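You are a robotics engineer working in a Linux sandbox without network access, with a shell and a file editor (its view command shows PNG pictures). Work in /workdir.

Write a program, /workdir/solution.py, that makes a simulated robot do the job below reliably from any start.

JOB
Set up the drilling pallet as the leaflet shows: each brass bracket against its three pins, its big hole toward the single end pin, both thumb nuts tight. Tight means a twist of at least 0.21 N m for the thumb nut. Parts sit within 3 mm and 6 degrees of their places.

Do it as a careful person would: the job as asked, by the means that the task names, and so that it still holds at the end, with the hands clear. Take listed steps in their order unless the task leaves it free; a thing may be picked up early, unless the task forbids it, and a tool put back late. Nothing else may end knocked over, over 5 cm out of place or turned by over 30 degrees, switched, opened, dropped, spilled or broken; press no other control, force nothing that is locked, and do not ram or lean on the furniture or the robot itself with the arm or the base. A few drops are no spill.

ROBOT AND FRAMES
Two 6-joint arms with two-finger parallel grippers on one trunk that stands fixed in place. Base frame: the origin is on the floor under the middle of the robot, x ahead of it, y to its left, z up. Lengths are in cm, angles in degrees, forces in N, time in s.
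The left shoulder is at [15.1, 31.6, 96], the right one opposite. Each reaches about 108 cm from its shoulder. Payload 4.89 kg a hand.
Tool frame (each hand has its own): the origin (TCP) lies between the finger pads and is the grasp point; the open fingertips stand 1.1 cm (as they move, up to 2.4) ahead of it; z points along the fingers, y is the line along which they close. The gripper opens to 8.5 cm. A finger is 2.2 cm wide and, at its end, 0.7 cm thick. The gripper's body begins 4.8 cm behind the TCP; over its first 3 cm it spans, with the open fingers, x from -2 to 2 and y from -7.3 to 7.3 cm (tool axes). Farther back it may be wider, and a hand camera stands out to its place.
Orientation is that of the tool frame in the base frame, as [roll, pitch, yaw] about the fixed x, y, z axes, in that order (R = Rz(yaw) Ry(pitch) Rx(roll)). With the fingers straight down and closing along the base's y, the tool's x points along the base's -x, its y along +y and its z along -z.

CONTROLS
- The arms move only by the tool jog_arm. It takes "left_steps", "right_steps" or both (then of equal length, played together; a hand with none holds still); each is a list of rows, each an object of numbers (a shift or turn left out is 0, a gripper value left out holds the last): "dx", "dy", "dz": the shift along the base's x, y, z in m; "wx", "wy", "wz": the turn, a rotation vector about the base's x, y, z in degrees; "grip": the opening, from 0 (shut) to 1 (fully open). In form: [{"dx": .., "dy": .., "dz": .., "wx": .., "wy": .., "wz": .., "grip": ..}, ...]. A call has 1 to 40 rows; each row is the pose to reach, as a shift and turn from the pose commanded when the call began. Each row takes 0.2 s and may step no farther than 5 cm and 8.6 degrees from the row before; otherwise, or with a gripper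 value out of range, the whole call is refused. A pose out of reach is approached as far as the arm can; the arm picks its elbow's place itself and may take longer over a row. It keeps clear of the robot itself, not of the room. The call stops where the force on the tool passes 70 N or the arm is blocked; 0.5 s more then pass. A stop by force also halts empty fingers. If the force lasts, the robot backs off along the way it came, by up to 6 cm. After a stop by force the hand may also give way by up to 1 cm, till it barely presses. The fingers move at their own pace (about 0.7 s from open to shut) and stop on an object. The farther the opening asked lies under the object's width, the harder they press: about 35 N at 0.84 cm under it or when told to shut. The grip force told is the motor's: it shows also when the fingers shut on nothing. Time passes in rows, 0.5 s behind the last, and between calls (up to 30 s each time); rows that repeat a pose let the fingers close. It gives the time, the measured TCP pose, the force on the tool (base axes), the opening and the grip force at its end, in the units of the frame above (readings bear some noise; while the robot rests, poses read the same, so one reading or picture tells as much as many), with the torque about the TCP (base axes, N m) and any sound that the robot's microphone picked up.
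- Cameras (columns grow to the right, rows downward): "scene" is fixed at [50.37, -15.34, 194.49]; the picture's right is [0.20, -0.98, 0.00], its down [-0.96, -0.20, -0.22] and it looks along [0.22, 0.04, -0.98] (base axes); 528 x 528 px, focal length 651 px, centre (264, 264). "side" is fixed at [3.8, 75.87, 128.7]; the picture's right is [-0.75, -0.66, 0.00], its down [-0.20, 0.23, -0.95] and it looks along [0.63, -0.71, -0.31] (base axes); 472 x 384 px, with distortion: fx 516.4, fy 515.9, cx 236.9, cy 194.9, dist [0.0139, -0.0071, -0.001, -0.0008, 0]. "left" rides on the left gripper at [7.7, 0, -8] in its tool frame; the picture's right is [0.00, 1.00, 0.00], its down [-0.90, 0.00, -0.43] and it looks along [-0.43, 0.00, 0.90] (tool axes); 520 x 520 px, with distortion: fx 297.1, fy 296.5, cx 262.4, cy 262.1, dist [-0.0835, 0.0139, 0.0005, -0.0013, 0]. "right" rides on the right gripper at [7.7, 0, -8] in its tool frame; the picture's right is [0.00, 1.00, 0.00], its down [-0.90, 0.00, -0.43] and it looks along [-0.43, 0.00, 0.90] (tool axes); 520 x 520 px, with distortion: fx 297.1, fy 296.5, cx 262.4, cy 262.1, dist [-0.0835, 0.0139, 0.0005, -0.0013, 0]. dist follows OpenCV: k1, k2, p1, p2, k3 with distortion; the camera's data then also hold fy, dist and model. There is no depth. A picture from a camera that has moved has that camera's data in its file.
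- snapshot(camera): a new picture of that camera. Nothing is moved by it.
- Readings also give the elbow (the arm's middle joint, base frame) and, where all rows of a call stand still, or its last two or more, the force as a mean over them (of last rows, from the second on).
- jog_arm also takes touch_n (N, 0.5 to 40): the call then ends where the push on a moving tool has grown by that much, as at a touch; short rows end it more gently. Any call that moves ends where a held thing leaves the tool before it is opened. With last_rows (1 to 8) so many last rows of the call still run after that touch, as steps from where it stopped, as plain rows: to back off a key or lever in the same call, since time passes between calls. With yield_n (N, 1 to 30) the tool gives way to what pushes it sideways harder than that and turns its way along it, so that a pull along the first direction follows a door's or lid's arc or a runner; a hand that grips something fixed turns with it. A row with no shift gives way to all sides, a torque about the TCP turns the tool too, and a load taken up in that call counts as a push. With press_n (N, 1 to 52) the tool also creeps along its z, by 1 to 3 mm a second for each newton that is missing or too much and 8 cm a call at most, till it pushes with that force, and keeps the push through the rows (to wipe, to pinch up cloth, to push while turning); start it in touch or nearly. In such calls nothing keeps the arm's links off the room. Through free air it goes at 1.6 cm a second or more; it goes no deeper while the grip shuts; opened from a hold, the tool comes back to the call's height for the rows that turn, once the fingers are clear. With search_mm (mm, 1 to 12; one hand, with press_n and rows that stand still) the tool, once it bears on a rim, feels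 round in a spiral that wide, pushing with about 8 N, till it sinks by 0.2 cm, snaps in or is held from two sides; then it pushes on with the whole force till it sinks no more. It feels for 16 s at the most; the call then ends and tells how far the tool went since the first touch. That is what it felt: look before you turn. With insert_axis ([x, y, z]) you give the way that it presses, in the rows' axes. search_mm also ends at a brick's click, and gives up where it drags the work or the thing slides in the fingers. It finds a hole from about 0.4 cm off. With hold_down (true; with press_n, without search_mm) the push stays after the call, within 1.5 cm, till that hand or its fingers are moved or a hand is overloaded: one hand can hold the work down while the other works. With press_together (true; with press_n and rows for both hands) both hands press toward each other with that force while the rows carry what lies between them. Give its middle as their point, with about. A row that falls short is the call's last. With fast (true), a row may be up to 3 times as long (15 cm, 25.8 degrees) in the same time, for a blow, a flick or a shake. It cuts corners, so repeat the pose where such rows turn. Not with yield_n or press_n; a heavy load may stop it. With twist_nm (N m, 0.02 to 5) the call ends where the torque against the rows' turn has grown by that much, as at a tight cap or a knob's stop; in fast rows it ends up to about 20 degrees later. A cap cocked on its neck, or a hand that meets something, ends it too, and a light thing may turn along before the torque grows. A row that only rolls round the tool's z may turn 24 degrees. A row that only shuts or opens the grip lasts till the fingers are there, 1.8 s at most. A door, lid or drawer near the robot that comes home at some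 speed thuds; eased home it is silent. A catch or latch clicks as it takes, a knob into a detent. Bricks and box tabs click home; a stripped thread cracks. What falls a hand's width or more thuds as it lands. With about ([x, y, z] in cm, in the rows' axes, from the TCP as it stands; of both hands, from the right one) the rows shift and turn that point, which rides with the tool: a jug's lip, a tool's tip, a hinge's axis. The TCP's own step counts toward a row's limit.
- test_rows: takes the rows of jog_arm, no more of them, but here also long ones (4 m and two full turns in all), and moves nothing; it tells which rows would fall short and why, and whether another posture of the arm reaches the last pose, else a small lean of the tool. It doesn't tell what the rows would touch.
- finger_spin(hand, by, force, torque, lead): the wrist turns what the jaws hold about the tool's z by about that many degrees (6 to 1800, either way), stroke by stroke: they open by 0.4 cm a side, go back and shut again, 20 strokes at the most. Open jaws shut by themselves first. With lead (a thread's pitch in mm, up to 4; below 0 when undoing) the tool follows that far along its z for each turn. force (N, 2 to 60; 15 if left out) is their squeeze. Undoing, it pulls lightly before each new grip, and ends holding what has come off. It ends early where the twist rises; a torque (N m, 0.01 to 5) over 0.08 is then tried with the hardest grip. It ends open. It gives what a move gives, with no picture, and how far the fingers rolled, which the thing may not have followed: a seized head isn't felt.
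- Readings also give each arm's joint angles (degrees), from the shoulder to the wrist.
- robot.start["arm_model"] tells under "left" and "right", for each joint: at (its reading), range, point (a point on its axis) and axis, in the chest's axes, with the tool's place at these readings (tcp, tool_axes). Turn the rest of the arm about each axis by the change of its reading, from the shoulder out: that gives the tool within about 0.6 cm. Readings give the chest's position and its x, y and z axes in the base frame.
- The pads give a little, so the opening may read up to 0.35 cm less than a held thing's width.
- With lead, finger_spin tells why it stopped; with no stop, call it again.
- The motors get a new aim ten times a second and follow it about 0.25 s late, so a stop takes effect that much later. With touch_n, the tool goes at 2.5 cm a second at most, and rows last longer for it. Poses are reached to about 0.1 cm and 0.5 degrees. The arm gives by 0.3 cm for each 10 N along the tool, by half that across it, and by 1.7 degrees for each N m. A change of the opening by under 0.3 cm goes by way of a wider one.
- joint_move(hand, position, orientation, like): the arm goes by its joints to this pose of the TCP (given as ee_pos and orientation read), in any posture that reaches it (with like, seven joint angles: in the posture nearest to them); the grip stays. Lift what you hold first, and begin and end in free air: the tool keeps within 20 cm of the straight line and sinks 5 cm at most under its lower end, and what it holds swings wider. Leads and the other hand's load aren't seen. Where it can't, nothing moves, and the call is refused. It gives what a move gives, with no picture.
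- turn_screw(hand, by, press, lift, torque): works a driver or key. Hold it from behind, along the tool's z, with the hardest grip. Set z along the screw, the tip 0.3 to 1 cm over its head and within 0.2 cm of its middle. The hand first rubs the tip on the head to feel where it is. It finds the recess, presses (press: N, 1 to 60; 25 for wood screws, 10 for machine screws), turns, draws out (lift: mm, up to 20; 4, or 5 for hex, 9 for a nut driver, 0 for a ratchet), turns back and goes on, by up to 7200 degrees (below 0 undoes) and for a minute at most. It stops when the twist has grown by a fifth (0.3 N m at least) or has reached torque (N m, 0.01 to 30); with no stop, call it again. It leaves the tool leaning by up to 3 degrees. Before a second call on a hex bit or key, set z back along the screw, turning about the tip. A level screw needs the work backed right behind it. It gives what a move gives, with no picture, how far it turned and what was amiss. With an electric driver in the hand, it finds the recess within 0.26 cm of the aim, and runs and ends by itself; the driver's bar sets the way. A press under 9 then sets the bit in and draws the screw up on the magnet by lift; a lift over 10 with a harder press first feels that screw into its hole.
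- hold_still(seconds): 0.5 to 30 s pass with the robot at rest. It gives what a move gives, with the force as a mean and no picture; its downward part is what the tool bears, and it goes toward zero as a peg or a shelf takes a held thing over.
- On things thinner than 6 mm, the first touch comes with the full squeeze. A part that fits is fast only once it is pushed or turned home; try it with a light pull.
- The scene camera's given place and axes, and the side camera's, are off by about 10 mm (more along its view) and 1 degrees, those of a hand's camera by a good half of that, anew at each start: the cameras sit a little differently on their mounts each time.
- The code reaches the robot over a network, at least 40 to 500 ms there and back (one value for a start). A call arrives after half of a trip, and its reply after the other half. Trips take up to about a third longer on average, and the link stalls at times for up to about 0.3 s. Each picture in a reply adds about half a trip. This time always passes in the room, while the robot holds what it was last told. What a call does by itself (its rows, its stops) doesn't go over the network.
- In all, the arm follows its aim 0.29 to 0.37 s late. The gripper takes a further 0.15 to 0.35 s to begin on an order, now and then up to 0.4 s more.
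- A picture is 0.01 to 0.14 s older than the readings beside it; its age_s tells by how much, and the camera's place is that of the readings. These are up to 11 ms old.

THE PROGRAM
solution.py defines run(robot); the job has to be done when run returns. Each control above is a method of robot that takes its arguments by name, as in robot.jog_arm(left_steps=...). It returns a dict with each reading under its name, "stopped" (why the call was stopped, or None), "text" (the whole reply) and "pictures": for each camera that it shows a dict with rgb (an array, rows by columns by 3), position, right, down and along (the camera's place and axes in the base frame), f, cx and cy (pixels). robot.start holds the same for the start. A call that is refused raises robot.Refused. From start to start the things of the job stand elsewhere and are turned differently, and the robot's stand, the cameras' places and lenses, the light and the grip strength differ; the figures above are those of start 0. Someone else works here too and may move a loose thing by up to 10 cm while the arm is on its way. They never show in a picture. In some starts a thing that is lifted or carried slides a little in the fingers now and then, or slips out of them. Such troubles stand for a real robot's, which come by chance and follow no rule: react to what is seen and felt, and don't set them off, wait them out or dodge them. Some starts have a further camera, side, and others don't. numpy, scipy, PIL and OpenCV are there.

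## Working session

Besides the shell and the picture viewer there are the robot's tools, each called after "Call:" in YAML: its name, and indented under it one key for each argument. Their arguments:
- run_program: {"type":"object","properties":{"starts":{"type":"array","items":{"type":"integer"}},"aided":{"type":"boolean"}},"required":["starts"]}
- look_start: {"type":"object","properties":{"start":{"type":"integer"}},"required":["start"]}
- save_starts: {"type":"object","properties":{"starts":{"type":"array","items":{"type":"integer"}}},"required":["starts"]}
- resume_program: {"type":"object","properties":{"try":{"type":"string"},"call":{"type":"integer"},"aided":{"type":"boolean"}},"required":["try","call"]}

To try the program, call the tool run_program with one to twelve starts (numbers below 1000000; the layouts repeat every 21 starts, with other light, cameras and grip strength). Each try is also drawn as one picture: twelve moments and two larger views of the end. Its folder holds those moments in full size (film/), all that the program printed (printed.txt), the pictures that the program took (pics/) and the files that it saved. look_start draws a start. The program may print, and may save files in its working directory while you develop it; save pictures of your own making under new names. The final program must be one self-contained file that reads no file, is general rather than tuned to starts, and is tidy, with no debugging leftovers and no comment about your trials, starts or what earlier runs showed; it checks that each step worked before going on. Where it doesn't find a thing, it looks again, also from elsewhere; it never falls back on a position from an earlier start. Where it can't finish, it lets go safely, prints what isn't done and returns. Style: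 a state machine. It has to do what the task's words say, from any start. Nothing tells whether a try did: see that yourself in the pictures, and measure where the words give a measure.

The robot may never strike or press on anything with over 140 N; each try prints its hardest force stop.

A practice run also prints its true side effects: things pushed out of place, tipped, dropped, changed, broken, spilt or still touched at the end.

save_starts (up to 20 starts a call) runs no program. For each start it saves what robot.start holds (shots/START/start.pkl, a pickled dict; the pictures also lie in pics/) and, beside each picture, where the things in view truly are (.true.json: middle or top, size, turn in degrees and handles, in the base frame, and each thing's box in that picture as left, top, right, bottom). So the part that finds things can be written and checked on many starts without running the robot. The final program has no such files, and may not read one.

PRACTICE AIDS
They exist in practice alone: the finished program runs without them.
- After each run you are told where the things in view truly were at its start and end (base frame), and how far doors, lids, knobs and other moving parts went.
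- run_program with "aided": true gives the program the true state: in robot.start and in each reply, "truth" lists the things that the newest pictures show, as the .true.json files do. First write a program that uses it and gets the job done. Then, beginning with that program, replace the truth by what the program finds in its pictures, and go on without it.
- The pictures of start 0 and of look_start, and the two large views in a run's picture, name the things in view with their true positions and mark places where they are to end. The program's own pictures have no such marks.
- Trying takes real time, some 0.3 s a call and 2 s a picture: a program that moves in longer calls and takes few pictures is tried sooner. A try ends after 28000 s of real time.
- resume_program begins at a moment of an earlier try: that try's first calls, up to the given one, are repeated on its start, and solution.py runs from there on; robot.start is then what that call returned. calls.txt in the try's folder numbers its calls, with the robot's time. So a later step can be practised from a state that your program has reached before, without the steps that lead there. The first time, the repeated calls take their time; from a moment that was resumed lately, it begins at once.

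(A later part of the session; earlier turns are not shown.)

Call:
run_program:
  starts: [21,19,23,25,28,32,41,59]
  aided: true

```text
start 21: the program ran to its end; ended at 2210 s after 714 calls; force stops 0; side effects: none; picture: runs/022_start21/film.png
truly, at the start (base frame, cm): locating pin middle [86.1, 16.4, 76.3], turned -86.0 degrees; locating pin middle [89.9, 16.7, 76.3], turned -86.0 degrees; locating pin middle [93.6, 16.9, 76.3], turned -86.0 degrees; heel post middle [75.6, 0.6, 77.1], turned 161.0 degrees; rest block middle [67.7, -21.1, 74.6], turned -47.0 degrees; brass bracket middle [76.9, -15.2, 75.8], turned -94.0 degrees; strap clamp middle [100.0, -22.5, 74.6], turned -99.0 degrees; thick washer middle [102.1, 17.5, 76.8], turned -86.0 degrees; locating pin middle [86.3, 12.4, 76.3], turned -86.0 degrees; locating pin middle [90.1, 12.7, 76.3], turned -86.0 degrees; locating pin middle [93.9, 12.9, 76.3], turned -86.0 degrees; heel post middle [70.8, 10.1, 77.1], turned -160.0 degrees; rest block middle [73.7, -39.2, 74.6], turned 144.0 degrees; brass bracket middle [76.8, -27.0, 75.8], turned -62.0 degrees; strap clamp middle [76.6, -7.8, 74.6], turned -144.0 degrees; thick washer middle [102.4, 13.5, 76.8], turned -86.0 degrees
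truly, at the end (base frame, cm): locating pin middle [93.5, -1.5, 76.7], turned -135.0 degrees; locating pin middle [91.7, 0.4, 76.7], turned -120.0 degrees; locating pin middle [87.3, 0.4, 76.7], turned -150.0 degrees; heel post middle [89.5, -15.3, 78.0], turned -124.0 degrees; rest block middle [89.5, -1.5, 76.8], turned -90.0 degrees; brass bracket middle [89.6, -1.4, 79.2], turned -90.0 degrees; strap clamp middle [89.5, -4.9, 81.0], turned -90.0 degrees; thick washer middle [89.6, -4.7, 81.8], turned -83.0 degrees; locating pin middle [91.7, -23.4, 76.7], turned -30.0 degrees; locating pin middle [87.3, -23.4, 76.7], turned -76.0 degrees; locating pin middle [85.5, -21.5, 76.7], turned -91.0 degrees; heel post middle [89.5, -7.7, 78.0], turned 147.0 degrees; rest block middle [89.5, -21.5, 76.8], turned 90.0 degrees; brass bracket middle [89.4, -21.6, 79.2], turned 90.0 degrees; strap clamp middle [89.5, -18.2, 81.0], turned 90.0 degrees; thick washer middle [89.6, -18.3, 81.8], turned 66.0 degrees
DROP locating pin 66
Trouble: the locating pin slipped
Trouble: the right arm was stopped in row 11 (right hand): the held thing left the tool
DROP heel post 261
Trouble: the heel post slipped
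DROP strap clamp 312
Trouble: the strap clamp slipped
Trouble: the right arm was stopped in row 11 (right hand): the held thing left the tool
DROP washer 392
Trouble: the washer slipped
Trouble: the fingers missed the washer
Trouble: the fingers missed the washer
Trouble: the fingers missed the washer
Trouble: the fingers missed the washer
Trouble: the fingers missed the washer
Trouble: the fingers missed the washer
Trouble: the fingers missed the washer
Done: the pallet is set up and both thumb nuts are tight.
calls 714 time 2209.7 cpu 269 MB 453

start 19: the program ran to its end; ended at 1767 s after 561 calls; force stops 0; side effects: none; picture: runs/022_start19/film.png
truly, at the start (base frame, cm): locating pin middle [68.2, 8.4, 76.3], turned -51.0 degrees; locating pin middle [71.1, 10.8, 76.3], turned -51.0 degrees; locating pin middle [74.1, 13.2, 76.3], turned -51.0 degrees; heel post middle [62.9, -1.3, 77.1], turned 49.0 degrees; rest block middle [68.1, -22.9, 74.6], turned 36.0 degrees; brass bracket middle [70.4, -14.5, 75.8], turned -61.0 degrees; strap clamp middle [68.0, -36.6, 74.6], turned -154.0 degrees; thick washer middle [80.8, 18.5, 76.8], turned -51.0 degrees; locating pin middle [70.7, 5.3, 76.3], turned -51.0 degrees; locating pin middle [73.6, 7.7, 76.3], turned -51.0 degrees; locating pin middle [76.6, 10.1, 76.3], turned -51.0 degrees; heel post middle [68.9, -8.5, 77.1], turned -44.0 degrees; rest block middle [97.9, -16.4, 74.6], turned -97.0 degrees; brass bracket middle [68.6, -30.1, 75.8], turned -87.0 degrees; strap clamp middle [82.8, -44.1, 74.6], turned 101.0 degrees; thick washer middle [83.3, 15.4, 76.8], turned -51.0 degrees
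truly, at the end (base frame, cm): locating pin middle [80.5, -26.5, 76.7], turned -115.0 degrees; locating pin middle [86.7, -4.6, 76.7], turned 30.0 degrees; locating pin middle [82.3, -4.6, 76.7], turned -169.0 degrees; heel post middle [84.5, -12.7, 78.0], turned 93.0 degrees; rest block middle [84.5, -26.5, 76.8], turned 90.0 degrees; brass bracket middle [84.6, -6.4, 79.2], turned -90.0 degrees; strap clamp middle [84.5, -9.9, 81.0], turned -90.0 degrees; thick washer middle [84.5, -9.7, 81.8], turned -73.0 degrees; locating pin middle [86.7, -28.3, 76.7], turned -150.0 degrees; locating pin middle [82.3, -28.3, 76.7], turned 13.0 degrees; locating pin middle [88.5, -6.5, 76.7], turned -76.0 degrees; heel post middle [84.5, -20.3, 78.0], turned 19.0 degrees; rest block middle [84.5, -6.5, 76.8], turned -90.0 degrees; brass bracket middle [84.4, -26.5, 79.2], turned 90.0 degrees; strap clamp middle [84.5, -23.2, 81.0], turned 90.0 degrees; thick washer middle [84.6, -23.4, 81.8], turned 68.0 degrees
DROP locating pin 63
Trouble: the locating pin slipped
DROP locating pin 147
Trouble: the locating pin slipped
DROP bracket 244
Trouble: the bracket slipped
DROP bracket 300
Trouble: the bracket slipped
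DROP strap clamp 381
Trouble: the strap clamp slipped
Trouble: the fingers missed the washer
DROP thumb nut 510
Trouble: the thumb nut slipped
Done: the pallet is set up and both thumb nuts are tight.
calls 561 time 1767.3 cpu 333 MB 433

start 23: the program ran to its end; ended at 1397 s after 512 calls; force stops 0; side effects: none; picture: runs/022_start23/film.png
truly, at the start (base frame, cm): locating pin middle [66.9, 14.0, 76.3], turned -98.0 degrees; locating pin middle [70.7, 13.4, 76.3], turned -98.0 degrees; locating pin middle [74.5, 12.9, 76.3], turned -98.0 degrees; heel post middle [102.2, 19.8, 77.1], turned 62.0 degrees; rest block middle [72.7, -11.4, 74.6], turned 41.0 degrees; brass bracket middle [66.0, -21.3, 75.8], turned -88.0 degrees; strap clamp middle [84.2, -43.7, 74.6], turned 11.0 degrees; thick washer middle [82.9, 11.6, 76.8], turned -98.0 degrees; locating pin middle [66.4, 10.0, 76.3], turned -98.0 degrees; locating pin middle [70.1, 9.5, 76.3], turned -98.0 degrees; locating pin middle [73.9, 8.9, 76.3], turned -98.0 degrees; heel post middle [93.9, -9.2, 77.1], turned 27.0 degrees; rest block middle [63.4, -28.7, 74.6], turned -155.0 degrees; brass bracket middle [70.4, -27.7, 75.8], turned -171.0 degrees; strap clamp middle [97.5, -33.6, 74.6], turned -22.0 degrees; thick washer middle [82.3, 7.7, 76.8], turned -98.0 degrees
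truly, at the end (base frame, cm): locating pin middle [82.3, -4.7, 76.7], turned -165.0 degrees; locating pin middle [86.7, -4.7, 76.7], turned -47.0 degrees; locating pin middle [88.5, -6.5, 76.7], turned -150.0 degrees; heel post middle [84.5, -12.7, 78.1], turned -12.0 degrees; rest block middle [84.5, -6.5, 76.8], turned 90.0 degrees; brass bracket middle [84.6, -6.4, 79.2], turned -90.0 degrees; strap clamp middle [84.5, -23.2, 81.0], turned 90.0 degrees; thick washer middle [84.4, -9.7, 81.8], turned -99.0 degrees; locating pin middle [80.5, -26.5, 76.7], turned 101.0 degrees; locating pin middle [82.3, -28.4, 76.7], turned -173.0 degrees; locating pin middle [86.7, -28.4, 76.7], turned 164.0 degrees; heel post middle [84.5, -20.3, 78.0], turned -47.0 degrees; rest block middle [84.5, -26.6, 76.8], turned -90.0 degrees; brass bracket middle [84.4, -26.6, 79.2], turned 90.0 degrees; strap clamp middle [84.5, -9.9, 81.0], turned -90.0 degrees; thick washer middle [84.4, -23.4, 81.8], turned -133.0 degrees
DROP locating pin 60
Trouble: the locating pin slipped
Trouble: the right arm was stopped in row 19 (right hand): the held thing left the tool
Trouble: the right arm fell short
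DROP locating pin 161
Trouble: the locating pin slipped
Trouble: the right arm was stopped in row 7 (right hand): the held thing left the tool
DROP washer 409
Trouble: the washer slipped
DROP thumb nut 478
Trouble: the thumb nut slipped
Trouble: no thumb nut can be grasped
Trouble: no thumb nut can be grasped
Not done: thumb nut
calls 512 time 1396.4 cpu 327 MB 459

start 25: the program ran to its end; ended at 1472 s after 441 calls; force stops 0; side effects: none; picture: runs/022_start25/film.png
truly, at the start (base frame, cm): locating pin middle [78.7, 7.3, 76.3], turned -65.0 degrees; locating pin middle [82.2, 8.9, 76.3], turned -65.0 degrees; locating pin middle [85.7, 10.5, 76.3], turned -65.0 degrees; heel post middle [65.0, 2.0, 77.1], turned 101.0 degrees; rest block middle [97.9, -18.3, 74.6], turned 131.0 degrees; brass bracket middle [66.5, -14.5, 75.8], turned -105.0 degrees; strap clamp middle [100.5, -39.7, 74.6], turned 90.0 degrees; thick washer middle [93.4, 14.1, 76.8], turned -65.0 degrees; locating pin middle [80.4, 3.7, 76.3], turned -65.0 degrees; locating pin middle [83.9, 5.3, 76.3], turned -65.0 degrees; locating pin middle [87.3, 6.9, 76.3], turned -65.0 degrees; heel post middle [67.7, -6.2, 77.1], turned 171.0 degrees; rest block middle [73.5, -5.0, 74.6], turned -154.0 degrees; brass bracket middle [67.0, -20.1, 75.8], turned -92.0 degrees; strap clamp middle [80.8, -43.7, 74.6], turned -110.0 degrees; thick washer middle [95.0, 10.4, 76.8], turned -65.0 degrees
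truly, at the end (base frame, cm): locating pin middle [88.5, -6.6, 76.7], turned -118.0 degrees; locating pin middle [86.7, -4.7, 76.7], turned -165.0 degrees; locating pin middle [82.3, -4.7, 76.7], turned -122.0 degrees; heel post middle [84.5, -12.7, 78.0], turned 148.0 degrees; rest block middle [84.5, -26.5, 76.8], turned 90.0 degrees; brass bracket middle [84.6, -6.4, 79.2], turned -90.0 degrees; strap clamp middle [84.6, -9.8, 81.0], turned -90.0 degrees; thick washer middle [84.5, -9.8, 81.8], turned -97.0 degrees; locating pin middle [86.7, -28.4, 76.7], turned -164.0 degrees; locating pin middle [82.3, -28.4, 76.7], turned 0.0 degrees; locating pin middle [80.5, -26.6, 76.7], turned -106.0 degrees; heel post middle [84.5, -20.3, 78.0], turned 124.0 degrees; rest block middle [84.5, -6.6, 76.8], turned 90.0 degrees; brass bracket middle [84.4, -26.6, 79.2], turned 90.0 degrees; strap clamp middle [84.6, -23.2, 81.0], turned 90.0 degrees; thick washer middle [84.6, -23.4, 81.8], turned -104.0 degrees
DROP locating pin 76
Trouble: the locating pin slipped
DROP rest block 186
Trouble: the rest block slipped
DROP bracket 215
Trouble: the bracket slipped
DROP heel post 266
Trouble: the heel post slipped
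Done: the pallet is set up and both thumb nuts are tight.
calls 441 time 1471.5 cpu 208 MB 452

start 28: the program ran to its end; ended at 1649 s after 532 calls; force stops 0; side effects: none; picture: runs/022_start28/film.png
truly, at the start (base frame, cm): locating pin middle [76.8, 16.4, 76.3], turned -93.0 degrees; locating pin middle [80.6, 16.3, 76.3], turned -93.0 degrees; locating pin middle [84.4, 16.1, 76.3], turned -93.0 degrees; heel post middle [71.5, -1.4, 77.1], turned -13.0 degrees; rest block middle [77.0, 0.8, 74.6], turned -172.0 degrees; brass bracket middle [73.2, -10.3, 75.8], turned 122.0 degrees; strap clamp middle [106.7, -15.6, 74.6], turned -63.0 degrees; thick washer middle [92.9, 15.7, 76.8], turned -93.0 degrees; locating pin middle [76.6, 12.4, 76.3], turned -93.0 degrees; locating pin middle [80.4, 12.3, 76.3], turned -93.0 degrees; locating pin middle [84.2, 12.1, 76.3], turned -93.0 degrees; heel post middle [82.0, -3.9, 77.1], turned 111.0 degrees; rest block middle [104.9, -8.0, 74.6], turned -84.0 degrees; brass bracket middle [72.3, -27.5, 75.8], turned 22.0 degrees; strap clamp middle [73.3, -37.8, 74.6], turned -172.0 degrees; thick washer middle [92.7, 11.7, 76.8], turned -93.0 degrees
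truly, at the end (base frame, cm): locating pin middle [91.7, 0.3, 76.7], turned -149.0 degrees; locating pin middle [87.3, 0.3, 76.7], turned -164.0 degrees; locating pin middle [93.5, -1.5, 76.7], turned -121.0 degrees; heel post middle [89.5, -7.7, 78.0], turned 48.0 degrees; rest block middle [89.5, -1.5, 76.8], turned -90.0 degrees; brass bracket middle [89.6, -1.4, 79.2], turned -90.0 degrees; strap clamp middle [89.5, -4.8, 81.0], turned -90.0 degrees; thick washer middle [89.5, -4.7, 81.8], turned -119.0 degrees; locating pin middle [85.5, -21.5, 76.7], turned -135.0 degrees; locating pin middle [91.7, -23.4, 76.7], turned -30.0 degrees; locating pin middle [87.3, -23.4, 76.7], turned -45.0 degrees; heel post middle [89.5, -15.3, 78.0], turned 171.0 degrees; rest block middle [89.5, -21.5, 76.8], turned -90.0 degrees; brass bracket middle [89.4, -21.6, 79.2], turned 90.0 degrees; strap clamp middle [89.5, -18.3, 81.0], turned 90.0 degrees; thick washer middle [89.6, -18.3, 81.8], turned -114.0 degrees
DROP locating pin 84
Trouble: the locating pin slipped
DROP strap clamp 282
Trouble: the strap clamp slipped
DROP strap clamp 324
Trouble: the strap clamp slipped
DROP thumb nut 468
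Trouble: the thumb nut slipped
Done: the pallet is set up and both thumb nuts are tight.
calls 532 time 1648.8 cpu 307 MB 462

start 32: the program ran to its end; ended at 1772 s after 521 calls; force stops 0; side effects: none; picture: runs/022_start32/film.png
truly, at the start (base frame, cm): locating pin middle [81.6, 20.5, 76.3], turned -110.0 degrees; locating pin middle [85.2, 19.2, 76.3], turned -110.0 degrees; locating pin middle [88.7, 17.9, 76.3], turned -110.0 degrees; heel post middle [67.7, 13.9, 77.1], turned 154.0 degrees; rest block middle [96.9, -1.3, 74.6], turned -62.0 degrees; brass bracket middle [70.1, -18.7, 75.8], turned -64.0 degrees; strap clamp middle [78.5, -34.4, 74.6], turned -180.0 degrees; thick washer middle [96.7, 15.0, 76.8], turned -110.0 degrees; locating pin middle [80.2, 16.7, 76.3], turned -110.0 degrees; locating pin middle [83.8, 15.4, 76.3], turned -110.0 degrees; locating pin middle [87.4, 14.1, 76.3], turned -110.0 degrees; heel post middle [65.0, -1.9, 77.1], turned 30.0 degrees; rest block middle [71.7, -0.5, 74.6], turned 106.0 degrees; brass bracket middle [67.7, -28.6, 75.8], turned 60.0 degrees; strap clamp middle [92.9, -44.3, 74.6], turned -166.0 degrees; thick washer middle [95.4, 11.2, 76.8], turned -110.0 degrees
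truly, at the end (base frame, cm): locating pin middle [86.7, 0.3, 76.7], turned -180.0 degrees; locating pin middle [82.3, 0.3, 76.7], turned 168.0 degrees; locating pin middle [88.5, -1.5, 76.7], turned -124.0 degrees; heel post middle [84.5, -7.7, 78.0], turned -160.0 degrees; rest block middle [84.5, -21.5, 76.8], turned 90.0 degrees; brass bracket middle [84.6, -1.4, 79.2], turned -90.0 degrees; strap clamp middle [84.6, -4.8, 81.0], turned -90.0 degrees; thick washer middle [84.5, -4.8, 81.8], turned -104.0 degrees; locating pin middle [80.5, -21.5, 76.7], turned -165.0 degrees; locating pin middle [86.7, -23.4, 76.7], turned -58.0 degrees; locating pin middle [82.3, -23.4, 76.7], turned -110.0 degrees; heel post middle [84.5, -15.3, 78.0], turned -56.0 degrees; rest block middle [84.5, -1.5, 76.8], turned -90.0 degrees; brass bracket middle [84.4, -21.6, 79.2], turned 90.0 degrees; strap clamp middle [84.6, -18.3, 81.0], turned 90.0 degrees; thick washer middle [84.5, -18.4, 81.8], turned -156.0 degrees
DROP locating pin 40
Trouble: the locating pin slipped
DROP locating pin 137
Trouble: the locating pin slipped
DROP heel post 301
Trouble: the heel post slipped
DROP thumb nut 426
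Trouble: the thumb nut slipped
Done: the pallet is set up and both thumb nuts are tight.
calls 521 time 1771.6 cpu 268 MB 484

start 41: the program ran to its end; ended at 2465 s after 845 calls; force stops 0; side effects: none; picture: runs/022_start41/film.png
truly, at the start (base frame, cm): locating pin middle [84.9, 15.3, 76.3], turned -97.0 degrees; locating pin middle [88.7, 14.9, 76.3], turned -97.0 degrees; locating pin middle [92.5, 14.4, 76.3], turned -97.0 degrees; heel post middle [68.4, -6.5, 77.1], turned 42.0 degrees; rest block middle [71.2, -21.3, 74.6], turned -95.0 degrees; brass bracket middle [75.8, -16.0, 75.8], turned -104.0 degrees; strap clamp middle [85.2, -38.3, 74.6], turned -62.0 degrees; thick washer middle [100.9, 13.4, 76.8], turned -97.0 degrees; locating pin middle [77.7, 14.6, 75.9], turned -57.0 degrees; locating pin middle [88.2, 10.9, 76.3], turned -97.0 degrees; locating pin middle [92.0, 10.5, 76.3], turned -97.0 degrees; heel post middle [93.5, 24.1, 77.1], turned -152.0 degrees; rest block middle [75.8, -34.2, 74.6], turned 60.0 degrees; brass bracket middle [76.4, -10.2, 75.8], turned -102.0 degrees; strap clamp middle [75.6, -43.1, 74.6], turned -158.0 degrees; thick washer middle [100.5, 9.5, 76.8], turned -97.0 degrees
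truly, at the end (base frame, cm): locating pin middle [87.3, 0.4, 76.7], turned -168.0 degrees; locating pin middle [91.7, 0.4, 76.7], turned -135.0 degrees; locating pin middle [93.5, -1.5, 76.7], turned -165.0 degrees; heel post middle [89.5, -15.3, 78.0], turned 102.0 degrees; rest block middle [89.5, -1.5, 76.8], turned -90.0 degrees; brass bracket middle [89.4, -21.5, 79.2], turned 92.0 degrees; strap clamp middle [89.6, -4.8, 81.0], turned -90.0 degrees; thick washer middle [89.5, -4.6, 81.8], turned 139.0 degrees; locating pin middle [91.7, -23.3, 76.7], turned -164.0 degrees; locating pin middle [85.5, -21.5, 76.7], turned -172.0 degrees; locating pin middle [87.3, -23.4, 76.7], turned -34.0 degrees; heel post middle [89.5, -7.7, 78.0], turned 178.0 degrees; rest block middle [89.5, -21.5, 76.8], turned -90.0 degrees; brass bracket middle [89.6, -1.4, 79.2], turned -90.0 degrees; strap clamp middle [89.5, -18.3, 81.0], turned 90.0 degrees; thick washer middle [89.5, -18.3, 81.8], turned -66.0 degrees
DROP locating pin 55
Trouble: the locating pin slipped
DROP locating pin 117
Trouble: the locating pin slipped
DROP locating pin 178
Trouble: the locating pin slipped
Trouble: the right arm was stopped in row 11 (right hand): the held thing left the tool
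Trouble: the fingers missed the rest block
Trouble: the fingers missed the washer
DROP washer 452
Trouble: the washer slipped
DROP thumb nut 495
Trouble: the thumb nut slipped
DROP thumb nut 550
Trouble: the thumb nut slipped
Trouble: the washer slipped
Trouble: the right arm was stopped in row 7 (right hand): the held thing left the tool
Trouble: the fingers missed the washer
Trouble: the fingers missed the washer
Done: the pallet is set up and both thumb nuts are tight.
calls 845 time 2464.6 cpu 497 MB 443

start 59: the program ran to its end; ended at 1627 s after 494 calls; force stops 0; side effects: none; picture: runs/022_start59/film.png
truly, at the start (base frame, cm): locating pin middle [81.5, 21.7, 76.3], turned -115.0 degrees; locating pin middle [84.9, 20.1, 76.3], turned -115.0 degrees; locating pin middle [88.4, 18.5, 76.3], turned -115.0 degrees; heel post middle [103.4, -6.1, 77.1], turned 119.0 degrees; rest block middle [71.6, -33.6, 74.6], turned -8.0 degrees; brass bracket middle [76.2, -18.3, 75.8], turned -49.0 degrees; strap clamp middle [84.8, -36.7, 74.6], turned 104.0 degrees; thick washer middle [96.0, 14.8, 76.8], turned -115.0 degrees; locating pin middle [79.8, 18.1, 76.3], turned -115.0 degrees; locating pin middle [83.2, 16.5, 76.3], turned -115.0 degrees; locating pin middle [86.7, 14.9, 76.3], turned -115.0 degrees; heel post middle [74.8, 5.6, 77.1], turned 75.0 degrees; rest block middle [68.1, -16.6, 74.6], turned -178.0 degrees; brass bracket middle [72.8, -26.9, 75.8], turned -96.0 degrees; strap clamp middle [102.6, -20.6, 74.6], turned 175.0 degrees; thick washer middle [94.3, 11.2, 76.8], turned -115.0 degrees
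truly, at the end (base frame, cm): locating pin middle [91.7, 0.4, 76.7], turned -180.0 degrees; locating pin middle [87.3, 0.4, 76.7], turned -179.0 degrees; locating pin middle [93.5, -1.5, 76.7], turned -164.0 degrees; heel post middle [89.5, -15.3, 78.0], turned 56.0 degrees; rest block middle [89.5, -21.5, 76.8], turned -90.0 degrees; brass bracket middle [89.6, -1.4, 79.2], turned -90.0 degrees; strap clamp middle [89.5, -18.3, 81.0], turned 90.0 degrees; thick washer middle [89.4, -4.7, 81.8], turned -142.0 degrees; locating pin middle [85.5, -21.5, 76.7], turned -165.0 degrees; locating pin middle [91.7, -23.4, 76.7], turned -59.0 degrees; locating pin middle [87.3, -23.4, 76.7], turned -73.0 degrees; heel post middle [89.5, -7.7, 78.0], turned 94.0 degrees; rest block middle [89.5, -1.5, 76.8], turned -89.0 degrees; brass bracket middle [89.4, -21.6, 79.2], turned 90.0 degrees; strap clamp middle [89.5, -4.8, 81.0], turned -90.0 degrees; thick washer middle [89.6, -18.4, 81.8], turned -158.0 degrees
DROP rest block 123
Trouble: the rest block slipped
Trouble: the right arm was stopped in row 8 (right hand): the held thing left the tool
DROP rest block 167
Trouble: the rest block slipped
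DROP heel post 277
Trouble: the heel post slipped
DROP thumb nut 420
Trouble: the thumb nut slipped
Done: the pallet is set up and both thumb nuts are tight.
calls 494 time 1626.5 cpu 217 MB 437
```

```bash
cd /workdir; ls; ls runs 2>/dev/null | tail; cat dev/tr; cat dev/lg; wc -l src/*.py
```

```text
dev
pics
runs
shots
solution.py
src
start0
v
021_start36
021_start38
022_start19
022_start21
022_start23
022_start25
022_start28
022_start32
022_start41
022_start59
#!/usr/bin/env python3
# tr RUN START : the stretches from each trouble to the next seated part, in short
import sys,glob,re
f=(glob.glob(f'/workdir/runs/{int(sys.argv[1]):03d}_start{sys.argv[2]}')+glob.glob(f'/workdir/runs/{int(sys.argv[1]):03d}_start{sys.argv[2]}_*'))[0]+'/log.txt'
on=False;o=[]
for l in open(f):
    l=l.strip()
    if 'TROUBLE' in l: on=True
    if not on or '  .' in l or '==' in l or 'socket' in l or ' cpu' in l or ' None <' in l or ' over ' in l or 'pushed' in l or ' in [' in l: continue
    m=re.search(r'inspected bracket .*S(0\.\d+)> (\S+)',l)
    if m and float(m[1])>.5 and float(m[2])<.25: continue
    if ' left <' in l: on=False
    m=re.search(r' (aim|left|set down|inspected|stray) .*S(0\.\d+)>',l)
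    if m and (float(m[2])>.6 if m[1] in('aim','left','set down') else float(m[2])<.25): continue
    l=re.sub(r' \d+s ',' ',l,count=1);l=re.sub(r' h\d\.\d+ c\d\.\d+ v\d\.\d+','',l);l=re.sub(r'\([^(]* tool \(.*t([0-9.]*)\) \(.*t([0-9.]*)\)',r'lean \1 \2',l)
    l=re.sub(r'(\d\d\.\d)\d',r'\1',l)
    if re.search(' (aim|left|set down) <',l): l=re.sub(r'<\(.*?\) ','<',l)
    print(l[:150])
#!/bin/bash
# lg RUN START [from call [to call]]
f=$(ls -d /workdir/runs/$(printf %03d $1)_start$2 /workdir/runs/$(printf %03d $1)_start$2_* 2>/dev/null)/log.txt
if [ -z "$3" ]; then grep -v -e '  \.' -e '==' -e socket $f | sed 's/ tool (.*t\([0-9.]*\)) (.*t\([0-9.]*\))/ lean \1 \2/' | cut -c1-210; else awk -v a=$3 -v b=${4:-9999} '$1+0>=a && $1+0<=b' $f | grep -v -e == -e socket | sed "s/stopped in row/ST/; s/(.* hand)//; s/the force on the tool changed.*/touch/; s/; the commanded pose is now.*//; s/'//g" | cut -c1-${5:-260}; fi
   304 src/a_geometry.py
   462 src/b_vision.py
   251 src/c_arm.py
   197 src/d_plan.py
   345 src/e_bench.py
   525 src/f_job.py
  2084 total
```

```bash
cd /workdir; dev/tr 22 21 | tail -70
```

```text
68 !! TROUBLE the locating pin slipped
76 spot [93.4   8.99 75.1] 2 locating pin <(93.3,10.9,74.7 y1.4 t90.0) e0.60 S0.60>
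78 spot [93.4   8.99 75.1] 3 locating pin <(93.3,10.9,74.7 y3.0 t90.0) e0.57 S0.57>
80 spot [93.4   8.99 75.1] 3 locating pin <(93.4,10.9,74.7 y3.1 t90.0) e0.56 S0.56>
94 stray [93.4   8.99 75.1] locating pin <(93.4,10.9,74.7 y2.9 t90.0) e0.71 S0.88> [93.5  9.08 74.7 ]
94 CARRY locating pin 13.3 (93.4,10.9,74.7 y2.9 t90.0) left False 1.20 lean 145.0 125.0
96 aim <e0.51 S0.51> 0.21
104 CARRY locating pin 0.80 (77.5,7.45,74.1 y-90.0 t0.0) right True 1.20 lean 180.0 180.0
117 left <e0.57 S0.57> 0.08
167 !! TROUBLE the right arm was stopped in row 11 (right hand): the held thing left the tool
175 spot [ 78.0 -34.3  75.1] 2 rest block <(78.3,-34.2,74.1 y45.3 t0.0) e0.61 S0.61>
177 spot [ 78.0 -34.3  75.1] 3 rest block <(78.3,-34.2,74.1 y44.5 t0.0) e0.57 S0.57>
191 stray [ 78.0 -34.3  75.1] rest block <(78.3,-34.2,74.1 y44.6 t0.0) e0.65 S0.81> [ 78.3 -34.2  74.7]
191 CARRY rest block 4.95 (78.3,-34.2,74.1 y44.6 t0.0) right True 2.20 lean 150.0 150.0
263 !! TROUBLE the heel post slipped
271 spot [70.3  10.9 75.1] 2 heel post <(72.2,8.72,75.0 y-138.4 t90.0) e0.81 S0.81>
283 CARRY heel post 6.51 (72.2,8.72,75.0 y-138.4 t90.0) right True 2.00 lean 125.0 145.0
292 SEARCHED [ 0.07  0.05 -0.22]
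314 !! TROUBLE the strap clamp slipped
322 spot [ 66.5 -15.6  75.1] 2 strap clamp <(66.6,-15.8,74.1 y-112.8 t0.0) e0.87 S0.87>
334 CARRY strap clamp 0.26 (66.6,-15.8,74.1 y-112.8 t0.0) right True 2.20 lean 180.0 180.0
351 !! TROUBLE the right arm was stopped in row 11 (right hand): the held thing left the tool
359 spot [73.6  4.57 75.1] 2 strap clamp <(73.8,4.52,74.1 y80.0 t0.0) e0.92 S0.92>
371 CARRY strap clamp 0.96 (73.8,4.52,74.1 y80.0 t0.0) right True 2.20 lean 175.0 175.0
394 !! TROUBLE the washer slipped
421 stray [100.4  -12.7  75.1] washer <(100.8,-12.8,74.1 y-0.0 t0.0) e0.84 S0.93> [100.8 -12.8  74.3]
421 CARRY washer 9.44 (100.8,-12.8,74.1 y-0.0 t0.0) right True 2.30 lean 160.0 160.0
423 aim <e1.00 S1.00> 0.09
426 !! TROUBLE the fingers missed the washer
438 inspected bracket <(89.2,-21.5,77.5 y178.9 t0.0) e0.60 S0.50> 0.18
452 stray [100.5 -12.6  75.1] washer <(100.8,-12.7,74.1 y-7.0 t0.0) e0.84 S0.94> [100.8 -12.7  74.3]
452 CARRY washer 10.8 (100.8,-12.7,74.1 y-7.0 t0.0) right True 2.30 lean 155.0 155.0
457 !! TROUBLE the fingers missed the washer
467 spot [100.5 -13.0  75.1] 2 washer <(100.8,-12.5,74.1 y-0.0 t0.0) e0.80 S0.73>
480 CARRY washer 10.5 (100.8,-12.5,74.1 y-0.0 t0.0) right True 2.30 lean 155.0 155.0
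483 aim <e1.00 S1.00> 0.13
486 !! TROUBLE the fingers missed the washer
498 inspected bracket <(89.2,-21.5,77.5 y178.9 t0.0) e0.55 S0.46> 0.18
512 stray [100.6 -12.4  75.1] washer <(101.0,-12.6,74.1 y-7.0 t0.0) e0.89 S0.99> [101.0 -12.6  74.3]
512 CARRY washer 11.4 (101.0,-12.6,74.1 y-7.0 t0.0) right True 2.30 lean 145.0 145.0
514 aim <e0.01 S0.00> 0.39
517 !! TROUBLE the fingers missed the washer
543 stray [103.1  -19.1  75.1] washer <(103.5,-19.3,74.1 y0.0 t0.0) e0.87 S0.98> [103.5 -19.3  74.3]
543 CARRY washer 9.24 (103.5,-19.3,74.1 y0.0 t0.0) right True 2.30 lean 155.0 155.0
548 !! TROUBLE the fingers missed the washer
574 stray [103.3 -19.1  75.1] washer <(103.7,-19.2,74.1 y0.0 t0.0) e0.85 S0.97> [103.7 -19.2  74.3]
574 CARRY washer 9.76 (103.7,-19.2,74.1 y0.0 t0.0) right True 2.30 lean 155.0 155.0
580 !! TROUBLE the fingers missed the washer
592 inspected bracket <(89.2,-21.5,77.5 y179.0 t0.0) e0.58 S0.48> 0.16
606 stray [103.5 -19.1  75.1] washer <(103.9,-19.2,74.1 y0.0 t0.0) e0.92 S1.05> [103.9 -19.2  74.3]
606 CARRY washer 10.8 (103.9,-19.2,74.1 y0.0 t0.0) right True 2.30 lean 150.0 150.0
611 !! TROUBLE the fingers missed the washer
637 stray [103.6 -19.2  75.1] washer <(104.0,-19.3,74.1 y0.0 t0.0) e0.84 S0.96> [104.0 -19.3  74.3]
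637 CARRY washer 11.5 (104.0,-19.3,74.1 y0.0 t0.0) right True 2.30 lean 145.0 145.0
646 SEARCHED [-0.06  0.05 -0.11]
```

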